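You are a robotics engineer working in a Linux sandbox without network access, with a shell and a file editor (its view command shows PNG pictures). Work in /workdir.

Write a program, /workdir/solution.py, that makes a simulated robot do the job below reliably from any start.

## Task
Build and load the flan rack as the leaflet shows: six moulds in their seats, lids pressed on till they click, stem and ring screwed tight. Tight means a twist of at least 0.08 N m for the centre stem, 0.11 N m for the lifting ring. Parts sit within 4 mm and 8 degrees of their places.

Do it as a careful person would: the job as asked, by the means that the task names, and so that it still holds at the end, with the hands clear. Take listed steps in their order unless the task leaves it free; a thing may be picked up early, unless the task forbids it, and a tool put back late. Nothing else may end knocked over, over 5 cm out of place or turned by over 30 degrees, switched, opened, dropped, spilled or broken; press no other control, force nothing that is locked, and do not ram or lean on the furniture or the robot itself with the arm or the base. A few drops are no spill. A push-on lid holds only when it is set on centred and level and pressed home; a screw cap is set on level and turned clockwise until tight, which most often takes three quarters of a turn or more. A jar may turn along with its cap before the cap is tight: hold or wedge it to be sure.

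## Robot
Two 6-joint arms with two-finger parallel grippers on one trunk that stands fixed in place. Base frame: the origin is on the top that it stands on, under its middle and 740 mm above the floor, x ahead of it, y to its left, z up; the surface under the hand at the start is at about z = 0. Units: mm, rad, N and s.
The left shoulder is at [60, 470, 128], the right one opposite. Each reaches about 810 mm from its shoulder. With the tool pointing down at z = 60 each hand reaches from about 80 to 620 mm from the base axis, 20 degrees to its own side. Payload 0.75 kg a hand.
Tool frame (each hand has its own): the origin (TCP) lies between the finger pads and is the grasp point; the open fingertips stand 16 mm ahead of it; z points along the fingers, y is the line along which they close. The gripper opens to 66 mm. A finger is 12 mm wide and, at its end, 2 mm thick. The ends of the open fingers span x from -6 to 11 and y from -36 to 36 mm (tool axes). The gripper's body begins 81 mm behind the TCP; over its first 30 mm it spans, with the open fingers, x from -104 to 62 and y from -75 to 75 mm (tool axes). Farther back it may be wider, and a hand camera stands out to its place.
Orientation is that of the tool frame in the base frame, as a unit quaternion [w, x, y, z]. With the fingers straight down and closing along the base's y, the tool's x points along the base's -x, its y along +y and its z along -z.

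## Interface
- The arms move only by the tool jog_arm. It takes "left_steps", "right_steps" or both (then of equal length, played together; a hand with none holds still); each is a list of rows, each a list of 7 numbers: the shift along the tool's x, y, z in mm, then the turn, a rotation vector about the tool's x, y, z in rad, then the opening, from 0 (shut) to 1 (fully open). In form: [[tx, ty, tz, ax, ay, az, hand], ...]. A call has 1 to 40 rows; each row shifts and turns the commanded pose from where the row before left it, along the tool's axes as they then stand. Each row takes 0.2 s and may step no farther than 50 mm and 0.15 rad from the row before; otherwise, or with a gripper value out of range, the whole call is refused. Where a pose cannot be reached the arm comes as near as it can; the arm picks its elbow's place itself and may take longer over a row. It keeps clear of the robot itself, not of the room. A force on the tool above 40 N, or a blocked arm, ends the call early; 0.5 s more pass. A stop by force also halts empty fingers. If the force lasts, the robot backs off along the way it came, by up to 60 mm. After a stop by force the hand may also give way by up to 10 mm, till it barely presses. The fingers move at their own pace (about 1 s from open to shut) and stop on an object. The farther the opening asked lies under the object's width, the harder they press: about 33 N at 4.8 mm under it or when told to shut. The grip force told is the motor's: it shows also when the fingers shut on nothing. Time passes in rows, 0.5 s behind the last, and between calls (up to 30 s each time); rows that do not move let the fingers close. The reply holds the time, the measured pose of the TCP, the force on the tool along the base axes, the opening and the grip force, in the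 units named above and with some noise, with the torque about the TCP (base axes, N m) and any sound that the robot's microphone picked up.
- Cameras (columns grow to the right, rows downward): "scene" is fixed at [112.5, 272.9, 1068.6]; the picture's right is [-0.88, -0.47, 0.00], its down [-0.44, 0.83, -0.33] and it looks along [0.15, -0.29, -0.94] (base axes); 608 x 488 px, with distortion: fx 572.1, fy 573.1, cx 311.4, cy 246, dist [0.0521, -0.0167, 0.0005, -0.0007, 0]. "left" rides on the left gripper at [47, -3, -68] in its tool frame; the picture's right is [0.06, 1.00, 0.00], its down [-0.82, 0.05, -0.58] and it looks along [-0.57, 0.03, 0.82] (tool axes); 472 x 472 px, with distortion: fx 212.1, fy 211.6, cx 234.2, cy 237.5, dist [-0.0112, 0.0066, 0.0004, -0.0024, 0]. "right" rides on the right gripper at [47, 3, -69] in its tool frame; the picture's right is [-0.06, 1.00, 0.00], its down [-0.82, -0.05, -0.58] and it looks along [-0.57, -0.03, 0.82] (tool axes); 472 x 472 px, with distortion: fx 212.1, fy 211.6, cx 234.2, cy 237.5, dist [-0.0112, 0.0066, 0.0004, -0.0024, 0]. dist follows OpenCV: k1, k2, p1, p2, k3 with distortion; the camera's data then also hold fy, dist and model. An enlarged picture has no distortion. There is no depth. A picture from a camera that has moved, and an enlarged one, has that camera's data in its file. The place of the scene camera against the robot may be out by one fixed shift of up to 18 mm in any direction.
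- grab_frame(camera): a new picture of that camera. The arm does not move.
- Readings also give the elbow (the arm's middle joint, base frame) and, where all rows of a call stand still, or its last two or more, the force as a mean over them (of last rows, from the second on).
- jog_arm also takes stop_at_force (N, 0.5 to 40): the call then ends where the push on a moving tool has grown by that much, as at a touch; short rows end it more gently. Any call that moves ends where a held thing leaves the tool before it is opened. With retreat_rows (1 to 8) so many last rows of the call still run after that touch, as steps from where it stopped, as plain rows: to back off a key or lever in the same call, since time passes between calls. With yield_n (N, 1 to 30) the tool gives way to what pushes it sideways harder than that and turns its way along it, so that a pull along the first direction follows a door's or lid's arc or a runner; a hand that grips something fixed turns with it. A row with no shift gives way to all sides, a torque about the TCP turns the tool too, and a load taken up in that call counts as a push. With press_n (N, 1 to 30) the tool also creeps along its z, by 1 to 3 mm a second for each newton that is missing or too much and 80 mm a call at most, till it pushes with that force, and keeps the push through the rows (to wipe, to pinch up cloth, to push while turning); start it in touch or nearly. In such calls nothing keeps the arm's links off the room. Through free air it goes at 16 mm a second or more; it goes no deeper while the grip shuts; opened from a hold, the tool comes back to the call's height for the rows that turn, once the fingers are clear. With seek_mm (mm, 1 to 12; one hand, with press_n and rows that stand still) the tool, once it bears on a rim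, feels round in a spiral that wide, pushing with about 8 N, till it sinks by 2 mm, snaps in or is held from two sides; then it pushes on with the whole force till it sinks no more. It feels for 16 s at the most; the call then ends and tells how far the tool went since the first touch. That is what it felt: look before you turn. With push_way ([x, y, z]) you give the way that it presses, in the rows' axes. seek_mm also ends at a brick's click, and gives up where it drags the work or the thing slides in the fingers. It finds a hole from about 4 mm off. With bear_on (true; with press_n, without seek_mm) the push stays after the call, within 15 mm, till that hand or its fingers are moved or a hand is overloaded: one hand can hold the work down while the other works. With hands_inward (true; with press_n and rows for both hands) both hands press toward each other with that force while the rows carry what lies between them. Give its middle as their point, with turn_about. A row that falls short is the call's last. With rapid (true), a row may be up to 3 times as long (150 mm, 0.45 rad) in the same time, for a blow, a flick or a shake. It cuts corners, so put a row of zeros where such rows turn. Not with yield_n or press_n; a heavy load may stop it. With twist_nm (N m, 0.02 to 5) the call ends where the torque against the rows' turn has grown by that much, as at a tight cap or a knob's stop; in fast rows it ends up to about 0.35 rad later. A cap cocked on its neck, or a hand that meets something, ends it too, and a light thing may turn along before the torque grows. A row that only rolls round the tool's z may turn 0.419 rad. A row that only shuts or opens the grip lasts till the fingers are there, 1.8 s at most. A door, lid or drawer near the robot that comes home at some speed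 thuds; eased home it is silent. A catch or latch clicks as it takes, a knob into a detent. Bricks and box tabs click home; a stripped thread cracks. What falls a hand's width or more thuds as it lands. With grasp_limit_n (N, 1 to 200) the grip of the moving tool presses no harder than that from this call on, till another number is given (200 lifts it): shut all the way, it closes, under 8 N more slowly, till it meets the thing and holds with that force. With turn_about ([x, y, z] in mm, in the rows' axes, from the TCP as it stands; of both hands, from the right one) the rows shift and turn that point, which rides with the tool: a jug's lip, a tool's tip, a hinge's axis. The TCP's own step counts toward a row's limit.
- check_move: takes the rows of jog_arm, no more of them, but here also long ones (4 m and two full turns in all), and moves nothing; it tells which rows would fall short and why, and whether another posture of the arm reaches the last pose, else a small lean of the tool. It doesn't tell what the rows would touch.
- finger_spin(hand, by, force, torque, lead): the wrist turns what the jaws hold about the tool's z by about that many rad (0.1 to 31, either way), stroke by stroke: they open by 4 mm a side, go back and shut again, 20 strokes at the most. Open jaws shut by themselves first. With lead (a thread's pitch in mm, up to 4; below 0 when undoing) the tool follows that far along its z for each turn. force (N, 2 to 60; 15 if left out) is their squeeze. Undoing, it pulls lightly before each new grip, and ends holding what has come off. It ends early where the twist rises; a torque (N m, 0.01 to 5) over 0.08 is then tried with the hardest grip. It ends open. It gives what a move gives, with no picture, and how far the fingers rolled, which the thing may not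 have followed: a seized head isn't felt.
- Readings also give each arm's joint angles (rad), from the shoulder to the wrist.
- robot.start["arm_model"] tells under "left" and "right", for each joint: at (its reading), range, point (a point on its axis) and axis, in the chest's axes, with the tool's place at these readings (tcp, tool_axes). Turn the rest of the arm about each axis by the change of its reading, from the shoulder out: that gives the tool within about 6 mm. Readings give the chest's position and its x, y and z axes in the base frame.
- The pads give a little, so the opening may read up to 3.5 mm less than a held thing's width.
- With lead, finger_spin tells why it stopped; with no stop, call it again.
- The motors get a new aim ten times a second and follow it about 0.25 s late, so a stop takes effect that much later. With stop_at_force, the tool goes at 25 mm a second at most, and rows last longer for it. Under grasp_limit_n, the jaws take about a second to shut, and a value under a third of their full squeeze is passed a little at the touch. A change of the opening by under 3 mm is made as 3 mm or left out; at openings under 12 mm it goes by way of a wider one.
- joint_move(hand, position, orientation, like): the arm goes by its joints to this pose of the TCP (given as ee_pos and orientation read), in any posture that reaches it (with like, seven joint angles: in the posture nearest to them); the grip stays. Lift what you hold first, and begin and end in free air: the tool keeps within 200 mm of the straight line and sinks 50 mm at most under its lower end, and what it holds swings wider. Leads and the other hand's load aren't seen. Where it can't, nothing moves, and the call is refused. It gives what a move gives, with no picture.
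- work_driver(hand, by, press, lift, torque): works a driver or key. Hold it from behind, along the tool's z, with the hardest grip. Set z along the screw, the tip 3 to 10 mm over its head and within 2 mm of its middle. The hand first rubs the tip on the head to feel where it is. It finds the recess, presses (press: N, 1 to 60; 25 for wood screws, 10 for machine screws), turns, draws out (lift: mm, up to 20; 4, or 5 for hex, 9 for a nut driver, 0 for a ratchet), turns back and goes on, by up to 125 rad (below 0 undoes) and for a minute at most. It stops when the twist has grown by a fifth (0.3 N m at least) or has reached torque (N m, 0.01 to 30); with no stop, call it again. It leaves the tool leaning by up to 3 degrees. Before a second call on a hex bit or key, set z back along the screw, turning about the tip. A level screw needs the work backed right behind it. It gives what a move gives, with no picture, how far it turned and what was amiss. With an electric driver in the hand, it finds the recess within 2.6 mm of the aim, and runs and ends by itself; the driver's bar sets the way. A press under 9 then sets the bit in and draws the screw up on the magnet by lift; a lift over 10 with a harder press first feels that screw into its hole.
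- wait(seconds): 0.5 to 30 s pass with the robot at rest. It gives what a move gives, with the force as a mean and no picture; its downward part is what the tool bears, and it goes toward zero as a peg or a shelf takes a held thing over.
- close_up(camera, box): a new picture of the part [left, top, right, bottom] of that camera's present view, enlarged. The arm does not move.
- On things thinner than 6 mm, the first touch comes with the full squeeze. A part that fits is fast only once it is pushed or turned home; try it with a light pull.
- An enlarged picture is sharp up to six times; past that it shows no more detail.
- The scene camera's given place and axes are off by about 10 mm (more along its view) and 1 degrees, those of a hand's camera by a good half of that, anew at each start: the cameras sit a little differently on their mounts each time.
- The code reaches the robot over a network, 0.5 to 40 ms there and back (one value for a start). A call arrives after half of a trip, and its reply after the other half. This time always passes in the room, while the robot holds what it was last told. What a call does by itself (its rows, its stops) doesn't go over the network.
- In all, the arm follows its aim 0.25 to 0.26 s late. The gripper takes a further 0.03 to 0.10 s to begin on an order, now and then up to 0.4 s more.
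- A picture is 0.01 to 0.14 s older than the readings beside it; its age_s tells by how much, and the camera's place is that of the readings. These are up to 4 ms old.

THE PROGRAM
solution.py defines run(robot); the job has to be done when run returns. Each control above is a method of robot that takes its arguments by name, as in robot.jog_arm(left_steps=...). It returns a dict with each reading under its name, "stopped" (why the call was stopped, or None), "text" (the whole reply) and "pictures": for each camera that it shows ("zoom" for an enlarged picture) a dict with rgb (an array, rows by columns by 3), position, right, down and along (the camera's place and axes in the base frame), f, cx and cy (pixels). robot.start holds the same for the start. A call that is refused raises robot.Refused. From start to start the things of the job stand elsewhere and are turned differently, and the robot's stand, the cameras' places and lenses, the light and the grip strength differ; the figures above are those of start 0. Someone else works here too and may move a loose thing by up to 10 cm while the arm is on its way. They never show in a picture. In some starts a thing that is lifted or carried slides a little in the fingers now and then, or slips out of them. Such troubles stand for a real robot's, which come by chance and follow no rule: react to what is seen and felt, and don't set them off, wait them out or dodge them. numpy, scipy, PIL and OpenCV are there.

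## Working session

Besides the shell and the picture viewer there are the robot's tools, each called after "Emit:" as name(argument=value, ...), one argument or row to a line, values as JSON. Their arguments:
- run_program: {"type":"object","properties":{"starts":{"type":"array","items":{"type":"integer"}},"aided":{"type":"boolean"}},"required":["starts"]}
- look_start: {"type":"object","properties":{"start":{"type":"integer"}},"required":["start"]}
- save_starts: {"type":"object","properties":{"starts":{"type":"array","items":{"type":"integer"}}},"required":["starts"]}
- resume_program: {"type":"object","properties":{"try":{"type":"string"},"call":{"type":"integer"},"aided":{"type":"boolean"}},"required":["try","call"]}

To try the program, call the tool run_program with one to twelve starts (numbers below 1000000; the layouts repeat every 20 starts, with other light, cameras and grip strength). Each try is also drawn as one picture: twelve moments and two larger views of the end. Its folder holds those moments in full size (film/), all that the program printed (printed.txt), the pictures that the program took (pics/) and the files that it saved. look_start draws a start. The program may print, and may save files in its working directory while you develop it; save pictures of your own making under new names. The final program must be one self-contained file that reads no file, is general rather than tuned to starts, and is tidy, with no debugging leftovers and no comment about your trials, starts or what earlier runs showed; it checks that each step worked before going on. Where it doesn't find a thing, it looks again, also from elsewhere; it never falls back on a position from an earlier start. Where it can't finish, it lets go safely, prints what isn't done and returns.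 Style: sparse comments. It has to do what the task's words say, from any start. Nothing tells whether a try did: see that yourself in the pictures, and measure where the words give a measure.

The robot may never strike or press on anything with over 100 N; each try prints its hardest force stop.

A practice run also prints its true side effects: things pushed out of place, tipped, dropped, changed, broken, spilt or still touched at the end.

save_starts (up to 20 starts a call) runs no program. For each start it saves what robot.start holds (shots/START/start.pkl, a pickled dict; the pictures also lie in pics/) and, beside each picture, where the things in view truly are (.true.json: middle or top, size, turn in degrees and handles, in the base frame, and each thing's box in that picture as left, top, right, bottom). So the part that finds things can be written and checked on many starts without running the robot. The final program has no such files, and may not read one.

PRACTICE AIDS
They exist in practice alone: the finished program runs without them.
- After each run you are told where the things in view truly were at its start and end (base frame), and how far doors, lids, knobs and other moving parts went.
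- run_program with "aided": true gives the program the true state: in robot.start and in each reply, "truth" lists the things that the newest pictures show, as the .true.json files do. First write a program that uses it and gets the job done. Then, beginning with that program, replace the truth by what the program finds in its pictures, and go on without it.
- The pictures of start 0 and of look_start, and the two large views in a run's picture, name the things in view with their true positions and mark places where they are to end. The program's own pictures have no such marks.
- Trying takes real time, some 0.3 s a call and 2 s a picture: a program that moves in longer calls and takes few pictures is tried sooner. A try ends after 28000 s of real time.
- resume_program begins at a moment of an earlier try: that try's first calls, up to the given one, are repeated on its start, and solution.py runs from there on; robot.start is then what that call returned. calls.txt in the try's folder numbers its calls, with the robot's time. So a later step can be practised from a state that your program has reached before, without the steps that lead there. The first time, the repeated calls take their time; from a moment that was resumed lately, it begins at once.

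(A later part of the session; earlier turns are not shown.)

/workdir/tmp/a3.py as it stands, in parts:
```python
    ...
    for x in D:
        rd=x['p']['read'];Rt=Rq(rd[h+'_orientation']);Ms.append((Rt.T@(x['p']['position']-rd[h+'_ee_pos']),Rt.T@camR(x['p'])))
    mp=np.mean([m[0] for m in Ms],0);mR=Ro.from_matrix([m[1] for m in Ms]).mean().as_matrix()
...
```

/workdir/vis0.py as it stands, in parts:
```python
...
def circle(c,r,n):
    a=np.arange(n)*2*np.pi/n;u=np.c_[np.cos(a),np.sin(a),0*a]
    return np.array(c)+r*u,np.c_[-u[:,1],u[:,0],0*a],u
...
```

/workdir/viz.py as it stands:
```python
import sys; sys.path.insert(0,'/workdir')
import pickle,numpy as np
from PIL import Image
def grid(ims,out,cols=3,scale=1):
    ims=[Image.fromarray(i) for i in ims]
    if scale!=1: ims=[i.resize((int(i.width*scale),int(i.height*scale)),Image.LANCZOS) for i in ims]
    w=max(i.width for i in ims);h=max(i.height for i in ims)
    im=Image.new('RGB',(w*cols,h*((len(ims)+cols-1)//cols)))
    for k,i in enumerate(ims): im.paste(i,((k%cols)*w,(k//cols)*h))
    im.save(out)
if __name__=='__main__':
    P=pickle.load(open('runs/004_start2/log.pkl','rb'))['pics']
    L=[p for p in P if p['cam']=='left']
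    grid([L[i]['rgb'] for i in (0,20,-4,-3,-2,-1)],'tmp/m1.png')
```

View /workdir/tmp/m1.png

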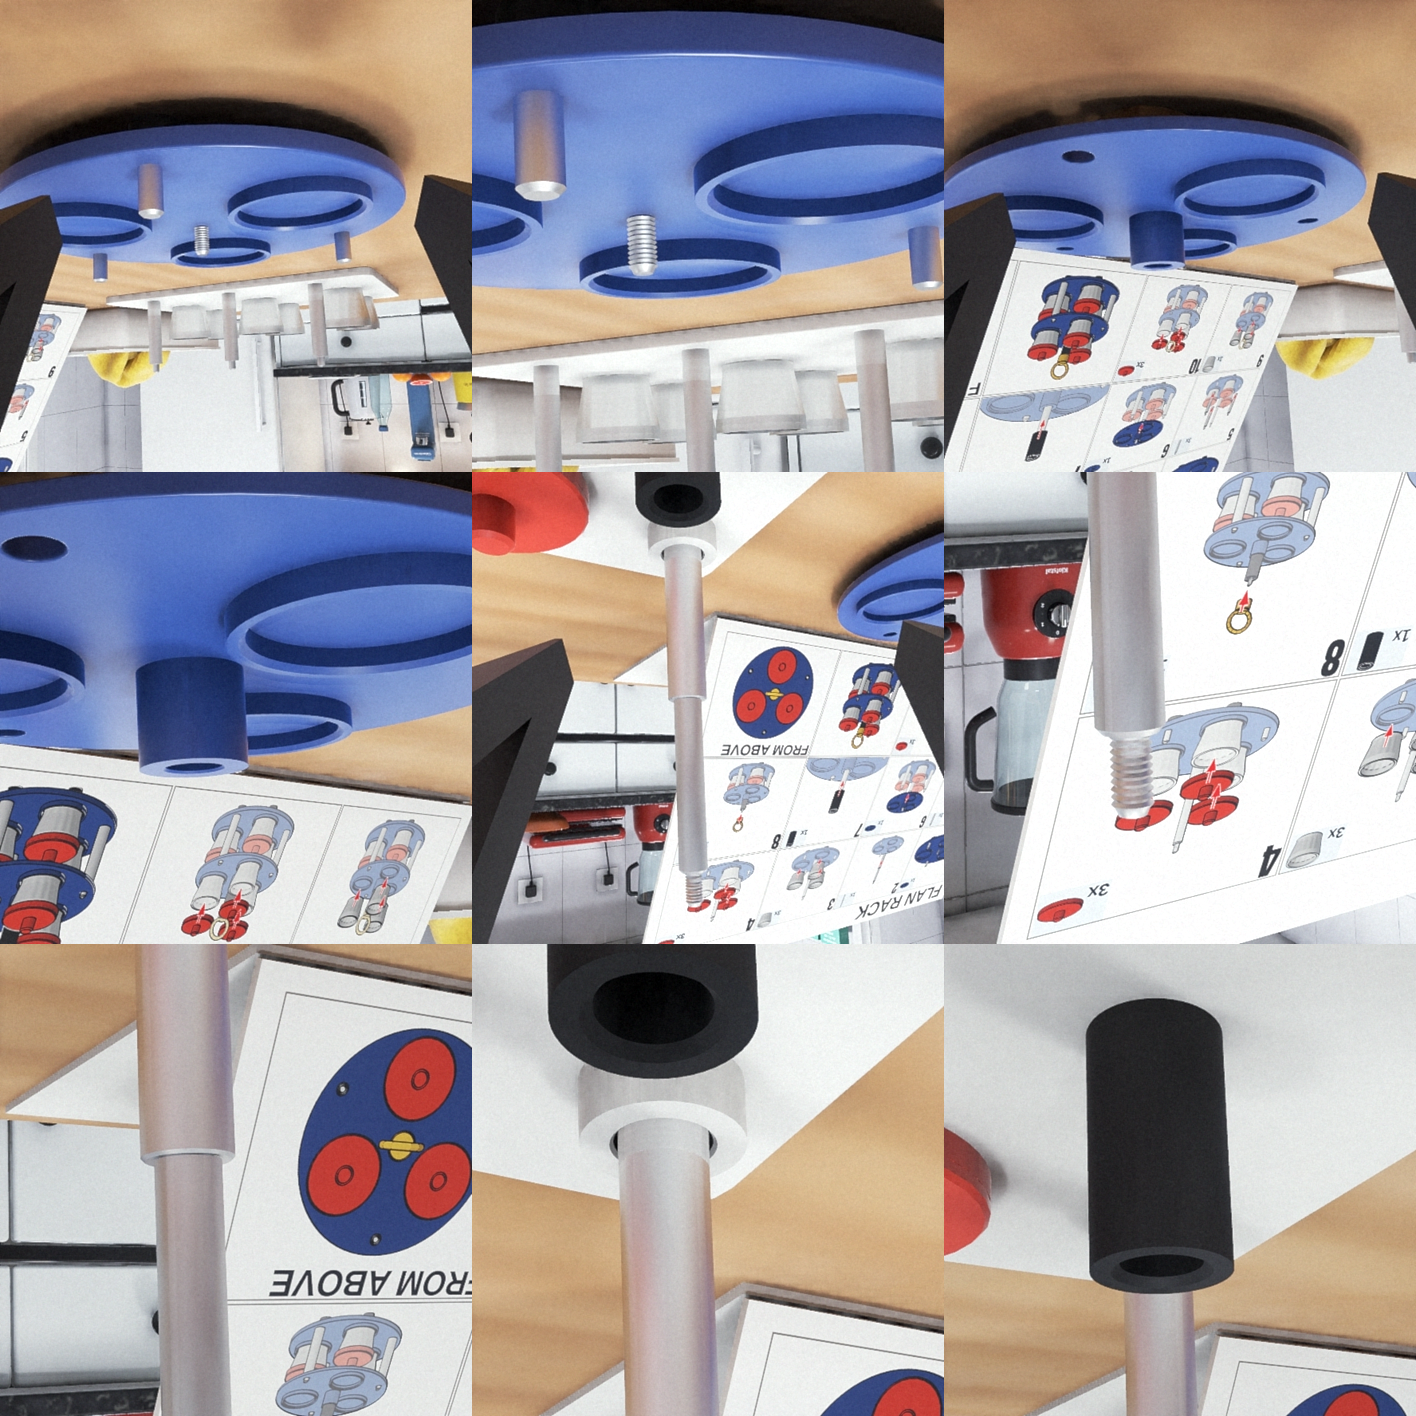

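View /workdir/tmp/m2.png

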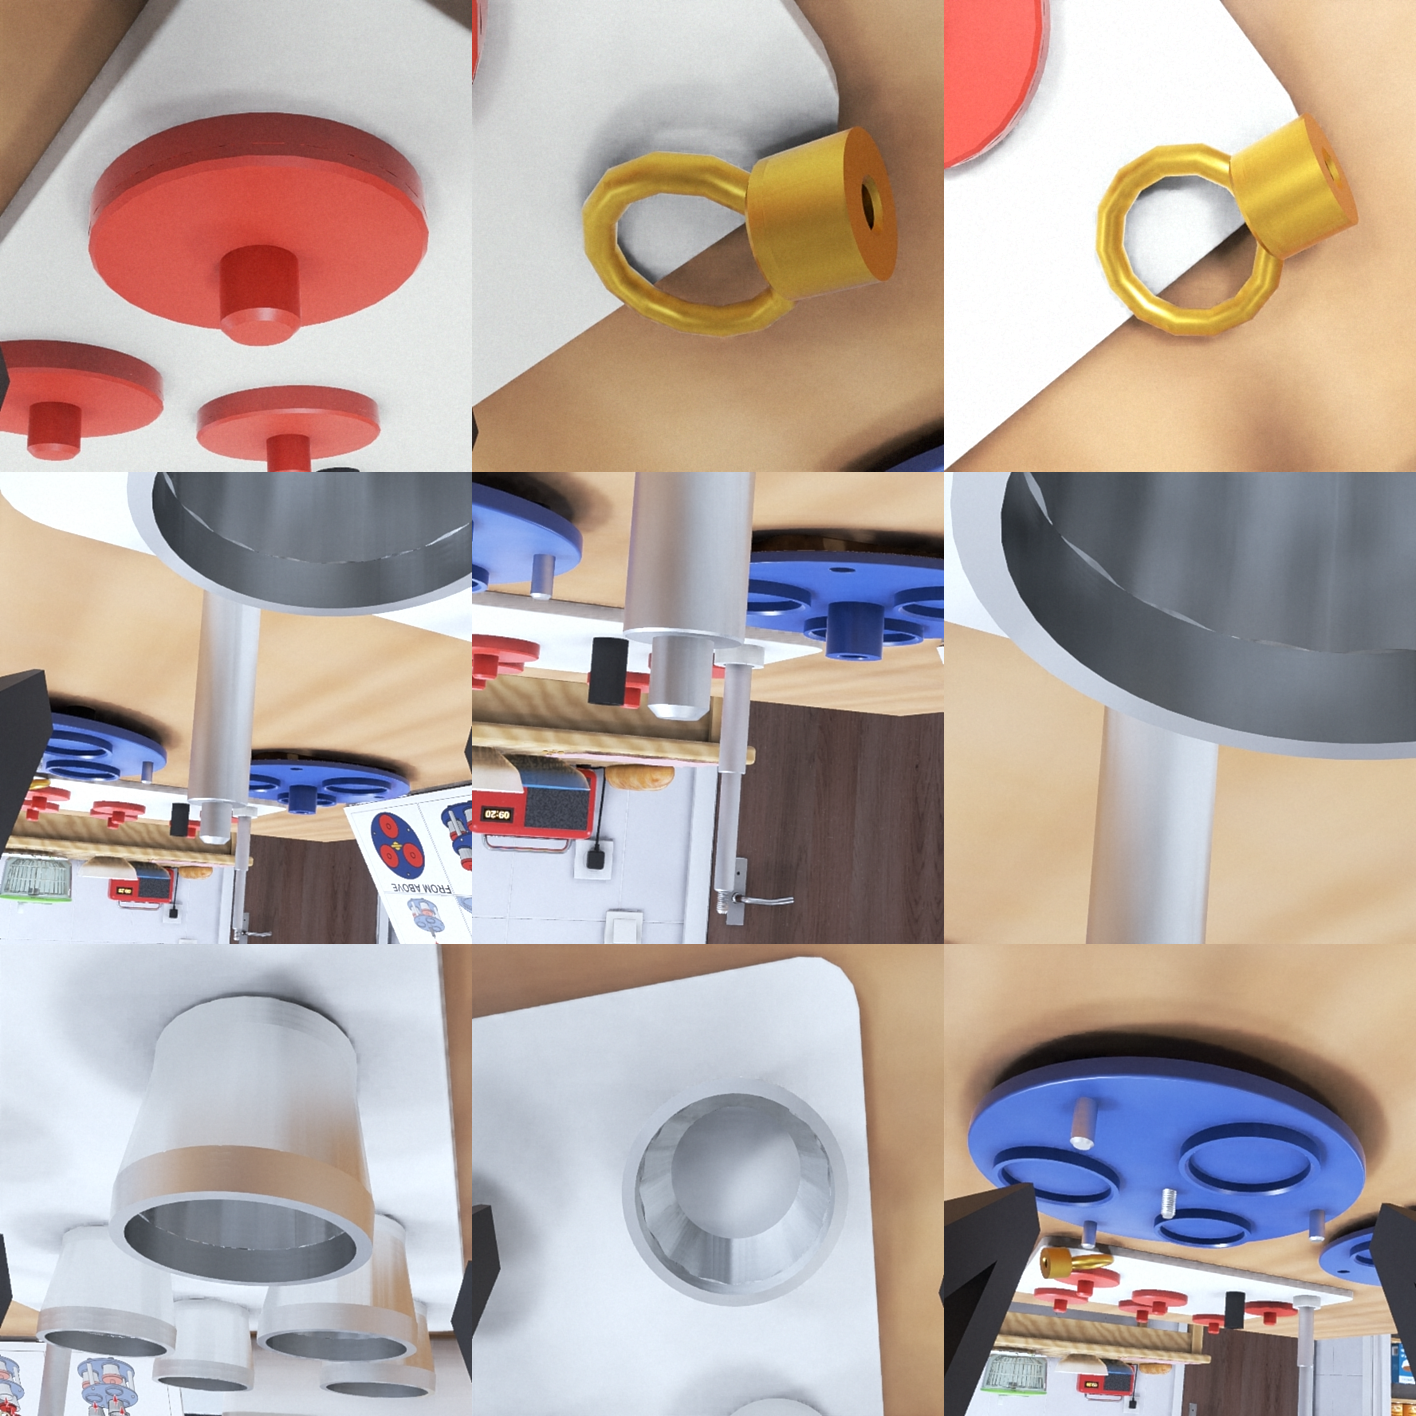

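View /workdir/tmp/m3.png

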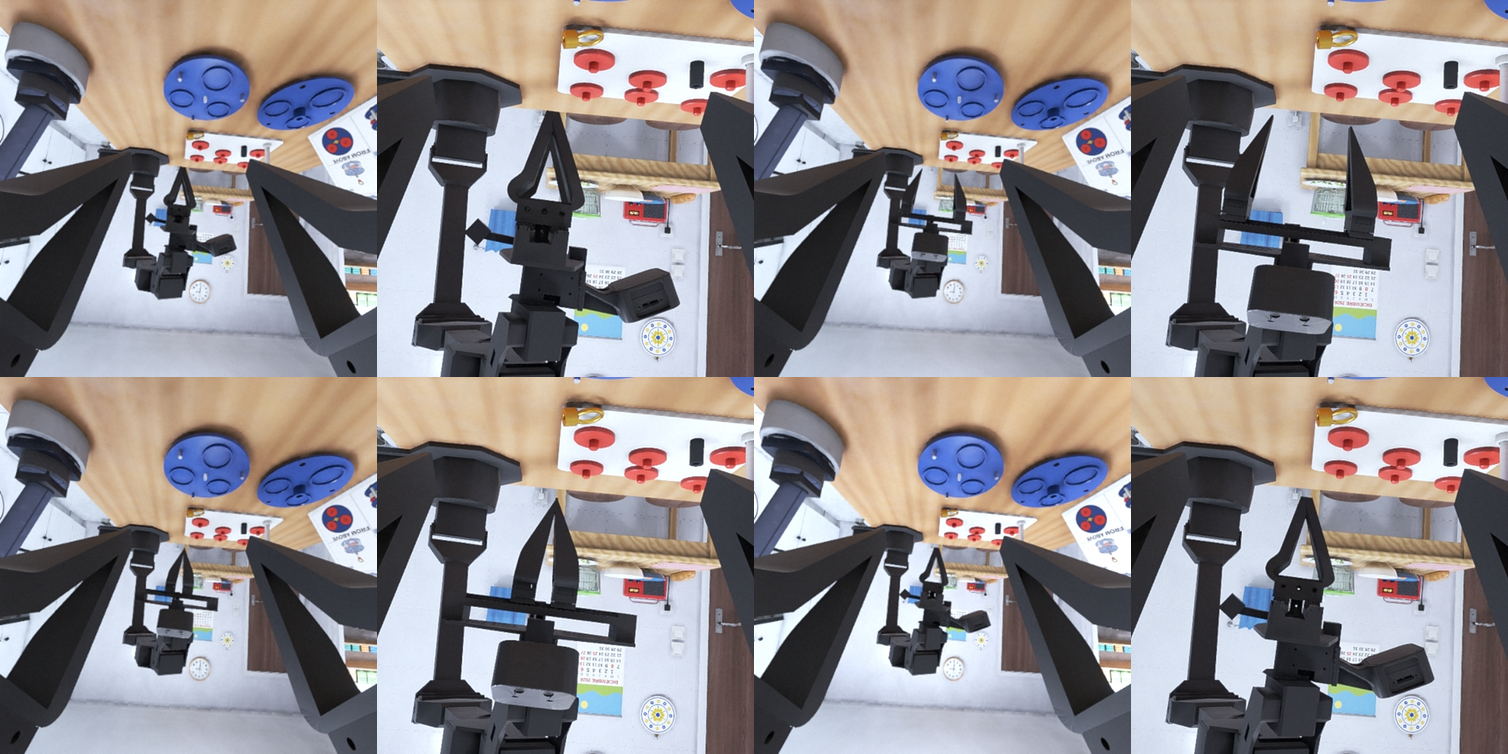

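```bash
mkdir -p /workdir/src; cd /workdir; cat > src/a_base.py <<'E'
"""Builds and loads the flan rack, guided by the two hand cameras."""
import itertools

import cv2
import numpy as np
from scipy.optimize import least_squares
from scipy.spatial.transform import Rotation

cv2.setNumThreads(1)
UP = np.array([0.0, 0.0, 1.0])
DEG = np.pi / 180
TURN = 2 * np.pi
norm = np.linalg.norm


class Trouble(Exception):
    """A step did not work."""


# ---------------------------------------------------------------- geometry

def unit(v):
    return v / (norm(v, axis=-1, keepdims=True) + 1e-12)


def skew(v):
    return np.array([[0, -v[2], v[1]], [v[2], 0, -v[0]], [-v[1], v[0], 0]])


def rot(v):
    return cv2.Rodrigues(np.array(v, float))[0]


def rotvec(R):
    return Rotation.from_matrix(R).as_rotvec()


def swing(a, b):
    """The shortest rotation that takes direction a to direction b."""
    axis = np.cross(a, b)
    return rot(unit(axis) * np.arctan2(norm(axis), np.dot(a, b)))


def wrap(angle, period=TURN):
    return (angle + period / 2) % period - period / 2


def heading(angle):
    return np.array([np.cos(angle), np.sin(angle), 0.0])


def bearing(v):
    return np.arctan2(v[1], v[0])


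def apart(a, b):
    return np.hypot(a[0] - b[0], a[1] - b[1])


class Pose:
    def __init__(self, p=(0, 0, 0), R=None):
        self.p = np.array(p, float)
        self.R = np.eye(3) if R is None else R

    def __matmul__(self, other):
        return Pose(self.p + self.R @ other.p, self.R @ other.R)

    def __call__(self, points):
        return np.asarray(points, float) @ self.R.T + self.p

    def __add__(self, shift):
        return Pose(self.p + shift, self.R)

    @property
    def inv(self):
        return Pose(-self.R.T @ self.p, self.R.T)

    @property
    def axis(self):
        return self.R[:, 2]

    @property
    def tilt(self):
        return np.arccos(np.clip(self.R[2, 2], -1, 1))

    @property
    def yaw(self):
        return np.arctan2(self.R[1, 0] - self.R[0, 1], self.R[0, 0] + self.R[1, 1])

    def moved(self, x):
        return Pose(self.p + x[:3], rot(x[3:]) @ self.R)

    def minus(self, other):
        return np.r_[self.p - other.p, rotvec(self.R @ other.R.T)]


def level(p, yaw=0.0):
    return Pose(p, rot(UP * yaw))
E
cat > src/b_shape.py <<'E'


# ---------------------------------------------------------------- shapes

def redness(c):
    return (c[..., 0] - 1.9 * c[..., 1] + 0.2 * c[..., 2]) / (c.sum(-1) + 30)


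def blueness(c):
    return (c[..., 2] - 0.6 * c[..., 0] - 0.4 * c[..., 1]) / (c.sum(-1) + 30)


class Shape:
    """Turned bodies (centre, profile of radius and height) and perhaps a wire loop."""

    def __init__(self, name, bodies, loop=None, colour=None):
        self.name, self.loop, self.colour = name, loop, colour
        rings, walls = [], []
        for centre, profile in bodies:
            corners = np.array(profile, float)
            normals = unit(np.diff(corners, axis=0)[:, ::-1] * [1, -1])
            for i, (a, b) in enumerate(zip(corners, corners[1:])):
                walls.append([*centre, *a, *b, *normals[i]])
            for i, corner in enumerate(corners):
                before, after = normals[max(i - 1, 0)], normals[min(i, len(normals) - 1)]
                if corner[0] > 0 and (before @ after < 0.995 or i in (0, len(normals))):
                    rings.append([*centre, *corner, *unit(before + after)])
        self.rings, self.walls = np.array(rings), np.array(walls)
        self.radius = (np.hypot(self.rings[:, 0], self.rings[:, 1]) + self.rings[:, 2]).max()
        self.height = self.rings[:, 3].max()
        if loop:
            self.radius, self.height = loop[1] + loop[2], sum(loop)

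    def hides(self, points, eye):
        """Which points this shape hides from the eye, all in the shape's own frame."""
        cx, cy, r0, z0, r1, z1 = self.walls[:, :6].T
        d = eye - points
        x, y, z = points[:, :1] - cx, points[:, 1:2] - cy, points[:, 2:]
        dx, dy, dz = d[:, :1], d[:, 1:2], d[:, 2:] + 1e-9
        flat = z0 == z1
        t = (z0 - z) / dz
        r = np.hypot(x + t * dx, y + t * dy)
        hit = flat & (t > 0) & (t < 1) & ((r - r0) * (r - r1) < 0)
        k = (r1 - r0) / np.where(flat, 1, z1 - z0)
        r = r0 + k * (z - z0)
        a = dx * dx + dy * dy - (k * dz) ** 2 + 1e-9
        b = x * dx + y * dy - r * k * dz
        square = b * b - a * (x * x + y * y - r * r)
        for sign in (-1, 1):
            t = (sign * np.sqrt(np.abs(square)) - b) / a
            at = z + t * dz
            hit |= ~flat & (square > 0) & (t > 0) & (t < 1) & ((at - z0) * (at - z1) < 0)
        hit = hit.any(1)
        if self.loop:
            height, big, small = self.loop
            ray = points[:, None] + unit(d)[:, None] * np.arange(1.0, 40, 1.5)[:, None]
            off = np.hypot(np.hypot(ray[..., 0], ray[..., 2] - height) - big, ray[..., 1])
            hit |= (off < small - 0.1).any(1)
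        return hit

    def edges(self, eye, pitch):
        """Points and tangents of the creases and outlines that the eye can see."""
        found = []
        for cx, cy, r, z, nr, nz in self.rings:
            count = int(np.clip(TURN * r / pitch, 10, 110))
            a = (np.arange(count) + 0.37) * TURN / count
            out = np.c_[np.cos(a), np.sin(a), 0 * a]
            found.append((r * out + [cx, cy, z], np.c_[-out[:, 1], out[:, 0], 0 * a], nr * out + nz * UP))
        for cx, cy, r0, z0, r1, z1, nr, nz in self.walls:
            if abs(z1 - z0) < 3 or nr < 0.5:
                continue
            to = eye - [cx, cy, z0]
            cosine = (r0 - nz / nr * to[2]) / (np.hypot(to[0], to[1]) + 1e-9)
            if abs(cosine) > 0.98:
                continue
            count = max(2, int(abs(z1 - z0) / pitch))
            s = (np.arange(count)[:, None] + 0.5) / count
            for sign in (-1, 1):
                out = heading(bearing(to) + sign * np.arccos(cosine))
                along = (r1 - r0) * out + (z1 - z0) * UP
                found.append((r0 * out + [cx, cy, z0] + s * along, unit(along) + 0 * s, nr * out + nz * UP + 0 * s))
        if self.loop:
            height, big, small = self.loop
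            a = np.linspace(-2.3, 2.3, max(12, int(4.6 * big / pitch)))
            middle = np.c_[big * np.sin(a), 0 * a, height + big * np.cos(a)]
            along = np.c_[np.cos(a), 0 * a, -np.sin(a)]
            out = unit(np.cross(along, eye - middle))
            found += [(middle + small * out, along, out), (middle - small * out, along, -out)]
        points, tangents, normals = (np.vstack(part) for part in zip(*found))
        seen = ~self.hides(points + 0.15 * normals, eye)
        return points[seen], tangents[seen]
E
cat > src/c_parts.py <<'E'


def thirds(radius, phase=0.0):
    return [radius * heading(phase + k * TURN / 3) for k in range(3)]


PEGS, SEATS = thirds(69.0), thirds(47.0, np.pi / 3)
E
cat > src/d_see.py <<'E'


# ---------------------------------------------------------------- pictures

class View:
    """A picture, with the camera's pose in the frame in which things are sought."""

    def __init__(self, picture, pose=None):
        self.rgb = np.asarray(picture["rgb"], np.float32)
        self.size = np.array(self.rgb.shape[1::-1])
        self.f = np.array([picture["f"], picture.get("fy", picture["f"])], float)
        self.c = np.array([picture["cx"], picture["cy"]], float)
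        self.dist = np.array(picture.get("dist", np.zeros(5)), float)
        axes = np.array([picture[k] for k in ("right", "down", "along")], float).T
        self.told = Pose(picture["position"], Rotation.from_matrix(axes).as_matrix())
        self.pose = pose or self.told
        self.blockers = []

    def warp(self, u):
        x, y = u[..., 0], u[..., 1]
        k1, k2, p1, p2, k3 = self.dist
        r = np.minimum(x * x + y * y, 4)
        k = 1 + r * (k1 + r * (k2 + r * k3))
        return np.stack([x * k + 2 * p1 * x * y + p2 * (r + 2 * x * x),
                         y * k + p1 * (r + 2 * y * y) + 2 * p2 * x * y], -1)

    def project(self, points):
        q = (points - self.pose.p) @ self.pose.R
        u = np.clip(q[..., :2] / np.maximum(q[..., 2:], 1e-3), -3, 3)
        return self.warp(u) * self.f + self.c

    def ray(self, pixels):
        warped = (np.asarray(pixels, float) - self.c) / self.f
        u = warped.copy()
        for _ in range(5):
            u += warped - self.warp(u)
        return unit(np.concatenate([u, np.ones_like(u[..., :1])], -1) @ self.pose.R.T)

    def at_height(self, pixels, z):
        ray = self.ray(pixels)
        return self.pose.p + ray * (z - self.pose.p[2]) / np.minimum(ray[..., 2:], -1e-3)

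    def inside(self, pixels, margin=3):
        return ((pixels > margin) & (pixels < self.size - 1 - margin)).all(-1)

    def shows(self, points):
        seen = self.inside(self.project(points))
        for shape, pose in self.blockers:
            if seen.any():
                back = pose.inv
                seen[seen] = ~shape.hides(back(points[seen]), back(self.pose.p))
        return seen


def sample(image, pixels):
    x, y = (pixels[..., k].astype(np.float32) for k in range(2))
    return cv2.remap(image, x, y, cv2.INTER_LINEAR, borderMode=cv2.BORDER_REPLICATE)


def outline(shape, pose, view, spacing):
    """The shape's visible edge points with their pixels, normals and pixel motion per pose change."""
    eye = pose.inv(view.pose.p)
    scale = view.f[0] / norm(eye - UP * shape.height / 2)
    pitch = max(spacing / scale, (shape.radius + shape.height / 2) / 30)
    points, tangents = shape.edges(eye, pitch)
    points, tangents = pose(points), tangents @ pose.R.T
    seen = view.shows(points)
    points, tangents = points[seen], tangents[seen]
    pixels = view.project(points)
    shift = np.stack([view.project(points + 0.01 * e) - pixels for e in np.eye(3)], -1) / 0.01
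    along = unit(np.einsum("nij,nj->ni", shift, tangents))
    motion = np.concatenate([shift, np.cross((points - pose.p)[:, None], shift)], -1)
    return points, pixels, along[:, ::-1] * [1, -1], motion


def steps_across(view, pixels, normals, reach, colour=None, count=5):
    """The strongest colour steps across each edge point: their offsets and weights."""
    s = np.arange(-np.ceil(reach) - 3, np.ceil(reach) + 3.01, 0.5)
    line = pixels[:, None] + s[:, None] * normals[:, None]
    along = normals[:, None, ::-1] * [1, -1]
    values = sum(sample(view.rgb, line + k * along) for k in (-2, -1, 0, 1, 2)) / 5
    values = cv2.GaussianBlur(values, (5, 1), 1.0)
    slope = norm(values[:, 3:] - values[:, :-3], axis=2)
    a, b, c = slope[:, 1:-3], slope[:, 2:-2], slope[:, 3:-1]
    offset = s[2:-5] + 0.75 + 0.25 * np.clip((a - c) / (a - 2 * b + c - 1e-6), -1, 1)
    weight = np.where((b > a) & (b >= c), b ** 2 / (b ** 2 + 10 ** 2) * (0.7 + 0.3 * b / (b + 40)), 0)
    if colour:
        tinted = colour(values)
        weight *= tinted[:, :-7] | tinted[:, 7:]
    best = np.argsort(-weight, axis=1)[:, :count]
    return np.take_along_axis(offset, best, 1), np.take_along_axis(weight, best, 1)


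def match(shifts, offsets, weights, width):
    fit = weights / (1 + ((offsets - shifts[:, None]) / width) ** 2) ** 2
    rows, best = np.arange(len(fit)), fit.argmax(1)
    return offsets[rows, best], fit[rows, best]


def settle(x, slopes, offsets, weights, widths, stiffness, pull):
    for width in widths:
        goal, fit = match(slopes @ x, offsets, weights, width)
        gain = slopes.T * fit / (width ** 2 * 2)
        x = np.linalg.solve(gain @ slopes + stiffness, gain @ goal + pull)
    return x


class Fit:
    def __init__(self, pose, score=0.0, count=0, information=None):
        self.pose, self.score, self.count, self.information = pose, score, count, information


def fit_shape(shape, guess, views, spread, reaches=(6, 3, 2), start=None):
    """Fits a shape's edges to pictures. spread: how far off the guess may be, in mm and rad."""
    spread = np.asarray(spread, float)
    stiffness = np.diag(spread ** -2.0) if spread.ndim == 1 else np.linalg.inv(spread)
    pose = start or guess
    for reach in reaches:
        rows = []
        for view in views:
            _, pixels, normals, motion = outline(shape, pose, view, 5)
            if len(pixels):
                offsets, weights = steps_across(view, pixels, normals, reach, shape.colour)
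                rows.append((np.einsum("ni,nij->nj", normals, motion), offsets, weights))
        if sum(len(row[0]) for row in rows) < 12:
            return Fit(pose)
        slopes, offsets, weights = (np.vstack(part) for part in zip(*rows))
        pull = stiffness @ guess.minus(pose)
        widths = [reach / 2, reach / 3, reach / 4, 0.8, 0.7, 0.7]
        starts = [np.zeros(6)]
        if reach > 2:
            blur = np.linalg.inv(slopes.T @ slopes / len(slopes) / (reach / 4) ** 2 + stiffness)
            trials = np.random.default_rng(0).standard_normal((200, 6)) @ np.linalg.cholesky(blur).T
            few = slice(None, None, 1 + len(slopes) // 150)
            miss = offsets[few] - (trials @ slopes[few].T)[..., None]
            merit = (weights[few] / (1 + (miss / (reach / 5)) ** 2)).max(2).sum(1)
            starts += list(trials[np.argsort(-merit)[:5]])
        ends = [settle(x, slopes, offsets, weights, widths[k > 0:], stiffness, pull) for k, x in enumerate(starts)]
        merits = [match(slopes @ x, offsets, weights, 1.2)[1].sum() - 0.5 * x @ stiffness @ x + pull @ x for x in ends]
        x = ends[int(np.argmax(merits))]
        pose = pose.moved(x)
    fit = match(slopes @ x, offsets, weights, 1.5)[1]
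    return Fit(pose, fit.mean(), len(fit), (slopes.T * fit) @ slopes / 2)
E
cat > build.sh <<'E'
#!/bin/bash
cd /workdir; cat src/[a-z]_*.py > core.py
E
chmod +x build.sh; ./build.sh
cat > dev.py <<'E'
import sys; sys.path.insert(0,'/workdir')
import pickle, json, glob
from core import *
from viz import grid
np.set_printoptions(precision=2,suppress=True,linewidth=200)
def overlay(view,items,scale=2,crop=True,pad=25):
    im=cv2.resize(view.rgb.astype(np.uint8),None,fx=scale,fy=scale,interpolation=cv2.INTER_CUBIC);allp=[]
    for sh,pose in items:
        px=outline(sh,pose,view,4)[1];allp.append(px)
        for q in px: cv2.circle(im,tuple(int(round(v)) for v in (q*scale+(scale-1)/2)),1,(0,255,0),-1)
    if crop and len(np.vstack(allp)):
        a=np.vstack(allp);lo=np.maximum(a.min(0)-pad,0)*scale;hi=(a.max(0)+pad)*scale
        im=im[int(lo[1]):int(hi[1]),int(lo[0]):int(hi[0])]
    return im
E
cat > tmp/g1.py <<'E'
from dev import *
import time
def rack(g):
    top=14;seat=[(g['so'],top),(g['so'],top+g['sh']),(g['si'],top+g['sh']),(g['si'],top)]
    peg=[(4,top),(4,g['pz']-1),(3,g['pz']),(0,g['pz'])];stud=[(2.8,top),(2.8,g['tz']-1),(2,g['tz']),(0,g['tz'])]
    return Shape('rack',[((0,0),[(0,top-g['th']),(g['R'],top-g['th']),(g['R'],top),(0,top)]),((0,0),stud)]+[(c[:2],peg) for c in thirds(g['pr'])]+[(c[:2],seat) for c in thirds(g['sr'],np.pi/3)])
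g=dict(so=25.5,si=22,sh=5,pz=30,tz=28,th=6,R=81,pr=69,sr=47)
P=pickle.load(open('runs/005_start14/log.pkl','rb'))['pics']
P2=pickle.load(open('runs/004_start14/log.pkl','rb'))['pics']
old=pickle.load(open('tmp/fits.pkl','rb'))[14][0]
sets=[]
def best(views,c):
    fs=[]
    for yaw in (-76-30,):
      for k in range(60):
        r=np.random.default_rng(k);
        eye=views[0].pose;d=Pose(eye.p+r.normal(0,3,3),rot(r.normal(0,.02,3))@eye.R)@eye.inv
        fs.append(fit_shape(rack(g),d@level(c,YAW),views[:1],[8,8,8,.05,.05,.05],(10,5,2)))
    return max(fs,key=lambda f:f.score*f.count)
o=old[-20];v=View(dict(o['p'],rgb=np.zeros((472,472,3))));YAW=(v.pose@Pose(o['t'],o['R'])).yaw;print(YAW/DEG)
for idx in ((0,1,2),(27,28,29)):
    V=[View(P[i]) for i in idx]
    t=time.time();f=best(V,[260,-38,0]);print(time.time()-t,f.score,f.count)
    f=fit_shape(rack(g),f.pose,V[1:],[3,3,3,.03,.03,.03],(12,6,3,2));print(f.score,f.pose.p)
    sets.append([V[1:],f.pose])
for o,p in zip(old,[p for p in P2 if p['tag'] in('cal','small','z')]):
    if p['tag']=='z':
        v=View(p);f=fit_shape(rack(g),v.pose@Pose(o['t'],o['R']),[v],[3,3,3,.03,.03,.03]);print(f.score);sets.append([[v],f.pose])
pickle.dump(sets,open('tmp/racksets.pkl','wb'))
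grid([overlay(v,[(rack(g),p)],1.5,False) for V,p in sets[:1] for v in V],'tmp/m1.png',2)
E
PYTHONPATH=. python3 tmp/g1.py
```

```text
Traceback (most recent call last):
  File "/workdir/tmp/g1.py", line 1, in <module>
    from dev import *
  File "/workdir/dev.py", line 3, in <module>
    from core import *
  File "/workdir/core.py", line 4, in <module>
    import cv2
ModuleNotFoundError: No module named 'cv2'
```

View /workdir/tmp/m1.png

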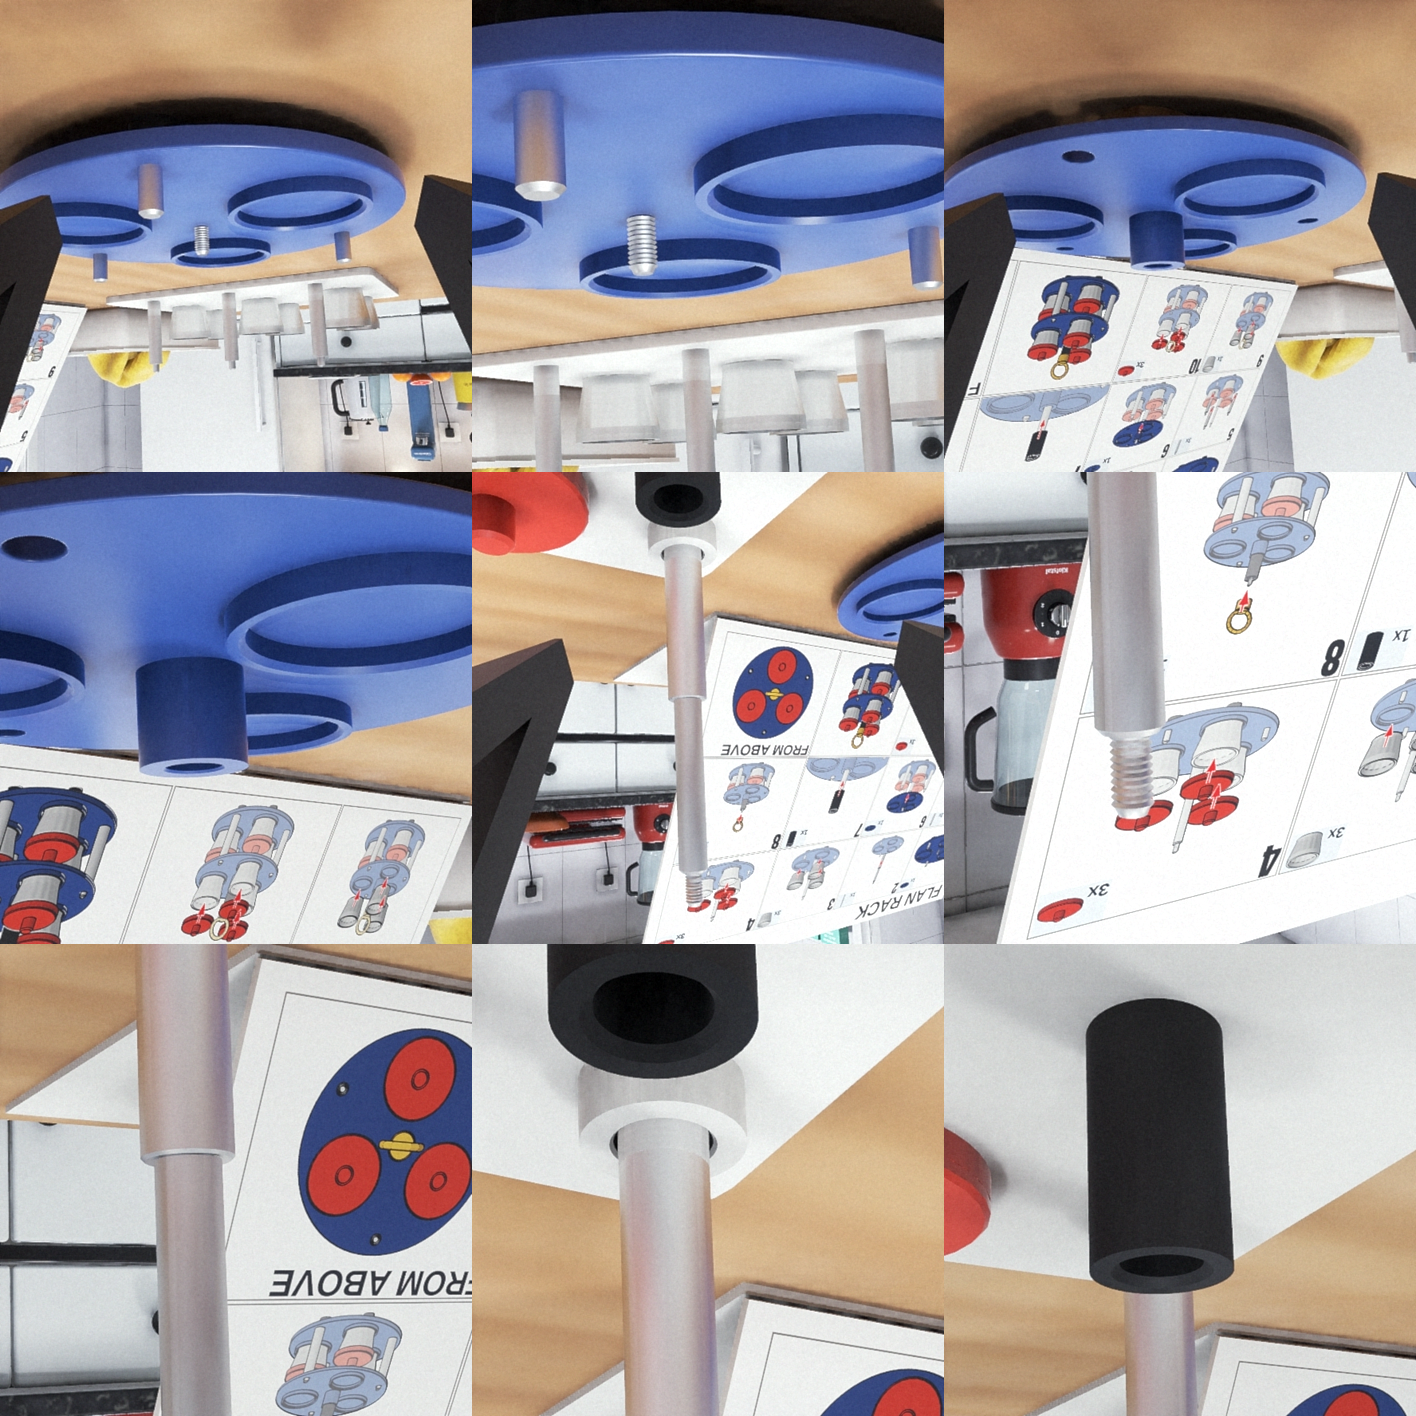

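```bash
cd /workdir; rm tmp/m1.png; python3 -m tmp.g1
```

```text
14.36394711283393
1.009521245956421 0.5669620267393862 501
0.47575975553101973 [269.99 -50.1   -2.28]
1.020437240600586 0.6054381124923173 487
0.4830488659198217 [259.01 -45.36   2.64]
0.5883127139687425
0.6281827980306367
```

View /workdir/tmp/m1.png

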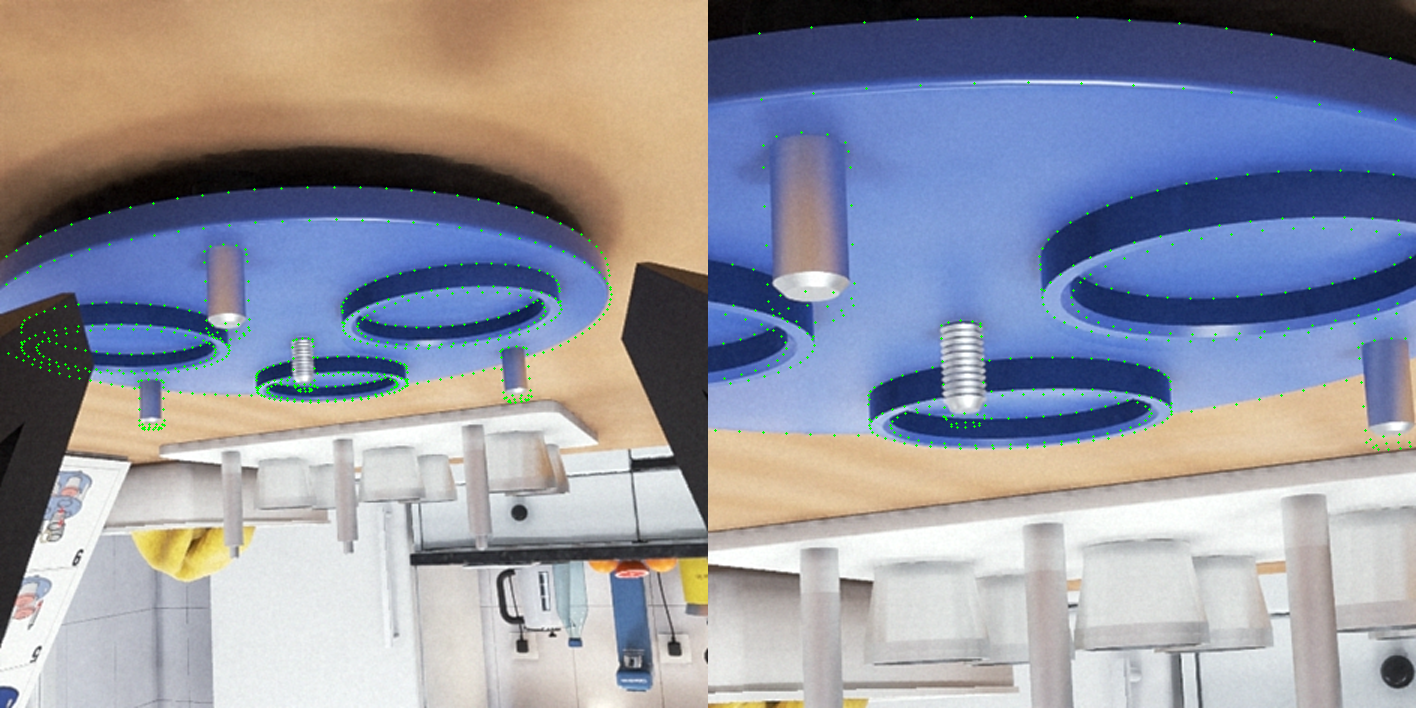

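```bash
cd /workdir; cat >> dev.py <<'E'
def tune(make,g,sets,free,steps=(1.,.5,.25,.1),sp=[1,1,1,.02,.02,.02]):
    g=dict(g)
    def ev(g,keep=False):
        sh=make(g);tot=0
        for s in sets:
            f=fit_shape(sh,s[1],s[0],sp,(2,2));tot+=f.score
            if keep:s[1]=f.pose
        return tot/len(sets)
    for st in steps:
        for k in free:
            c=[(ev({**g,k:g[k]+d*st}),d) for d in(-2,-1,0,1,2)]
            g[k]=round(g[k]+max(c)[1]*st,2);sc=ev(g,True)
        print(round(sc,3),g)
    return g
def hunt(sh,guess,views,sp=4,n=40,reaches=(12,6,3,2)):
    r=np.random.default_rng(0)
    fs=[fit_shape(sh,guess.moved(np.r_[r.normal(0,sp,3),r.normal(0,.02,3)]),views,[6,6,6,.05,.05,.05],reaches) for k in range(n)]
    return max(fs,key=lambda f:f.score*f.count**.5)
E
cat > tmp/g2.py <<'E'
from dev import *
def rack(g):
    top=16;h=top+g['sh'];seat=[(g['so'],top),(g['so'],h),(g['si']+g['sc'],h),(g['si'],h-g['sc']),(g['si'],top)]
    peg=[(g['pw'],top),(g['pw'],g['pz']-g['pc']),(g['pw']-g['pc'],g['pz']),(0,g['pz'])];stud=[(2.8,top),(2.8,g['tz']-1),(1.8,g['tz']),(0,g['tz'])]
    return Shape('rack',[((0,0),[(0,top-g['th']),(g['R'],top-g['th']),(g['R'],top),(0,top)]),((0,0),stud)]+[(c[:2],peg) for c in thirds(g['pr'])]+[(c[:2],seat) for c in thirds(g['sr'],np.pi/3)])
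g=dict(so=25.5,si=21.8,sc=1.2,sh=5,pz=30,pw=4,pc=1.2,tz=28,th=6,R=81,pr=69,sr=47)
sets=pickle.load(open('tmp/racksets.pkl','rb'))
for s in sets:s[1]=s[1]+(-2*s[1].axis)
g=tune(rack,g,sets,[k for k in g if k!='R'],(.5,.25,.1,.1))
pickle.dump(sets,open('tmp/racksets2.pkl','wb'))
P=pickle.load(open('runs/005_start14/log.pkl','rb'))['pics']
def lathe(n,f): return lambda g:Shape(n,[((0,0),f(g))])
lid=lathe('lid',lambda g:[(0,0),(29.5,0),(29.5,g['h']-g['c']),(29.5-g['c'],g['h']),(g['k'],g['h']),(g['k'],g['t']-g['kc']),(g['k']-g['kc'],g['t']),(0,g['t'])])
mould=lathe('m',lambda g:[(0,0),(g['b'],0),(g['b'],g['bh']),(26,g['band']),(26,g['h']),(g['i'],g['h']),(g['i'],g['band']),(g['ib'],g['fl']),(0,g['fl'])])
pillar=lathe('p',lambda g:[(0,0),(7,0),(7,g['h']-.5),(6.5,g['h']),(g['r'],g['h']),(g['r'],g['t']-1.2),(g['r']-1.2,g['t']),(0,g['t'])])
sleeve=lathe('s',lambda g:[(0,0),(g['r'],0),(g['r'],34),(g['i']+g['c'],34),(g['i'],34-g['c']),(g['i'],0)])
stem=lathe('st',lambda g:[(0,0),(g['hr'],0),(g['hr'],g['hh']),(g['hi'],g['hh']),(g['hi'],1),(7,1),(7,g['a']),(g['r'],g['a']),(g['r'],g['b']),(2.9,g['b']),(2.9,g['t']-1),(1.9,g['t']),(0,g['t'])])
def upper(g):
    top=g['th'];h=top+g['sh'];seat=[(25.5,top),(25.5,h),(23,h),(21.8,h-1.2),(21.8,top)];hole=[(g['hw'],top),(g['hw'],0)]
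    return Shape('up',[((0,0),[(g['bi'],0),(81,0),(81,top),(g['br'],top),(g['br'],g['t']),(g['bi'],g['t']),(g['bi'],0)])]+[(c[:2],hole) for c in thirds(69)]+[(c[:2],seat) for c in thirds(47,np.pi/3)])
ims=[]
def off(i,z):
    return (View(P[i]).pose)
for name,mk,g,ss in (
 ('lid',lid,dict(h=9,c=.6,k=7,t=21,kc=1.5),[((13,14),[280,-397,8])]),
 ('mould',mould,dict(b=21,bh=5,band=33,h=40,i=23,ib=18,fl=3),[((23,24),[280,415,8]),((25,26),[280,415,8])]),
 ('pillar',pillar,dict(h=68,r=4,t=77),[((19,20,21),[285,240,8])]),
 ('sleeve',sleeve,dict(r=9,i=5.5,c=1.5),[((11,12),[419,-256,8])]),
 ('stem',stem,dict(hr=13,hh=10,hi=8,a=68,r=5,b=126,t=136),[((6,7,8,9,10),[478,-212,8])]),
 ('upper',upper,dict(th=6,sh=5,hw=4.5,br=11,t=24,bi=5.5),[((3,4,5),[464,-60,8])])):
    sets=[]
    for idx,c in ss:
        V=[View(P[i]) for i in idx]
        fs=[hunt(mk(g),level(c,y),V[:1],7,60 if name!='upper' else 8) for y in ([0] if name!='upper' else np.arange(0,120,15)*DEG)]
        f=max(fs,key=lambda f:f.score)
        f=hunt(mk(g),f.pose,V[1:],.7,10);print(name,f.score,f.pose.p,f.pose.tilt/DEG);sets.append([V[1:],f.pose])
    g=tune(mk,g,sets,list(g),(1,.5,.25,.1))
    for V,p in sets: ims.append(overlay(V[0],[(mk(g),p)],1,False))
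    pickle.dump((g,sets),open(f'tmp/{name}sets.pkl','wb'))
grid(ims,'tmp/m1.png',4)
E
rm tmp/m1.png; python3 -m tmp.g2
```

```text
0.634 {'so': 25.5, 'si': 22.3, 'sc': 1.2, 'sh': 5.0, 'pz': 30.0, 'pw': 3.5, 'pc': 1.2, 'tz': 28.0, 'th': 6.0, 'R': 81, 'pr': 69.0, 'sr': 47.0}
0.641 {'so': 25.5, 'si': 22.05, 'sc': 1.2, 'sh': 5.0, 'pz': 30.25, 'pw': 3.5, 'pc': 1.2, 'tz': 28.0, 'th': 6.25, 'R': 81, 'pr': 69.25, 'sr': 47.0}
0.657 {'so': 25.5, 'si': 22.15, 'sc': 1.2, 'sh': 5.0, 'pz': 30.15, 'pw': 3.5, 'pc': 1.1, 'tz': 28.1, 'th': 6.15, 'R': 81, 'pr': 69.15, 'sr': 47.1}
0.658 {'so': 25.5, 'si': 22.15, 'sc': 1.2, 'sh': 5.0, 'pz': 30.15, 'pw': 3.5, 'pc': 1.1, 'tz': 28.1, 'th': 6.25, 'R': 81, 'pr': 69.15, 'sr': 47.1}
lid 0.4098285928398324 [ 282.64 -390.25   11.44] 2.186753845383856
0.464 {'h': 9, 'c': 0.6, 'k': 7, 't': 23, 'kc': -0.5}
0.758 {'h': 8.5, 'c': -0.4, 'k': 7.0, 't': 22.0, 'kc': -1.0}
0.782 {'h': 8.75, 'c': -0.9, 'k': 7.0, 't': 21.5, 'kc': -1.0}
0.783 {'h': 8.75, 'c': -0.9, 'k': 7.0, 't': 21.3, 'kc': -0.9}
mould 0.4970473283348795 [277.   418.97   3.48] 2.189222101175452
mould 0.5138587454988541 [283.16 421.56   6.19] 2.8491552242517604
0.598 {'b': 21, 'bh': 6, 'band': 32, 'h': 40, 'i': 23, 'ib': 18, 'fl': 5}
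0.603 {'b': 20.5, 'bh': 6.0, 'band': 32.0, 'h': 40.0, 'i': 23.0, 'ib': 18.0, 'fl': 5.0}
0.609 {'b': 20.75, 'bh': 6.0, 'band': 32.0, 'h': 40.0, 'i': 23.0, 'ib': 18.0, 'fl': 5.0}
0.613 {'b': 20.75, 'bh': 6.0, 'band': 32.0, 'h': 39.9, 'i': 22.9, 'ib': 17.9, 'fl': 5.2}
pillar 0.5199921113557359 [283.09 240.04   1.19] 2.112065249237959
0.519 {'h': 68, 'r': 3, 't': 77}
0.584 {'h': 68.0, 'r': 3.5, 't': 77.0}
0.584 {'h': 68.0, 'r': 3.5, 't': 77.0}
0.584 {'h': 68.0, 'r': 3.5, 't': 77.0}
sleeve 0.5458573934391583 [ 410.97 -263.21    7.64] 1.264534364177468
0.714 {'r': 9, 'i': 7.5, 'c': -0.5}
0.714 {'r': 9.0, 'i': 7.5, 'c': -0.5}
0.717 {'r': 9.0, 'i': 7.75, 'c': -0.25}
0.75 {'r': 9.2, 'i': 7.95, 'c': -0.25}
stem 0.4213450280334829 [ 477.14 -229.91   13.65] 1.3691203440140638
0.453 {'hr': 13, 'hh': 8, 'hi': 7, 'a': 66, 'r': 5, 'b': 124, 't': 138}
0.472 {'hr': 12.5, 'hh': 7.5, 'hi': 7.0, 'a': 65.5, 'r': 5.0, 'b': 124.0, 't': 138.5}
0.476 {'hr': 12.75, 'hh': 7.25, 'hi': 7.0, 'a': 65.5, 'r': 5.0, 'b': 124.0, 't': 138.5}
0.479 {'hr': 12.95, 'hh': 7.25, 'hi': 7.1, 'a': 65.5, 'r': 5.0, 'b': 123.9, 't': 138.5}
upper 0.5540877525422687 [461.56 -62.47   1.7 ] 1.100751730379095
0.584 {'th': 6, 'sh': 5, 'hw': 4.5, 'br': 11, 't': 26, 'bi': 5.5}
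0.586 {'th': 6.0, 'sh': 5.0, 'hw': 4.5, 'br': 11.0, 't': 26.0, 'bi': 6.0}
0.586 {'th': 6.0, 'sh': 5.0, 'hw': 4.5, 'br': 11.0, 't': 26.0, 'bi': 6.0}
0.587 {'th': 6.0, 'sh': 5.0, 'hw': 4.5, 'br': 10.9, 't': 26.0, 'bi': 5.9}
```

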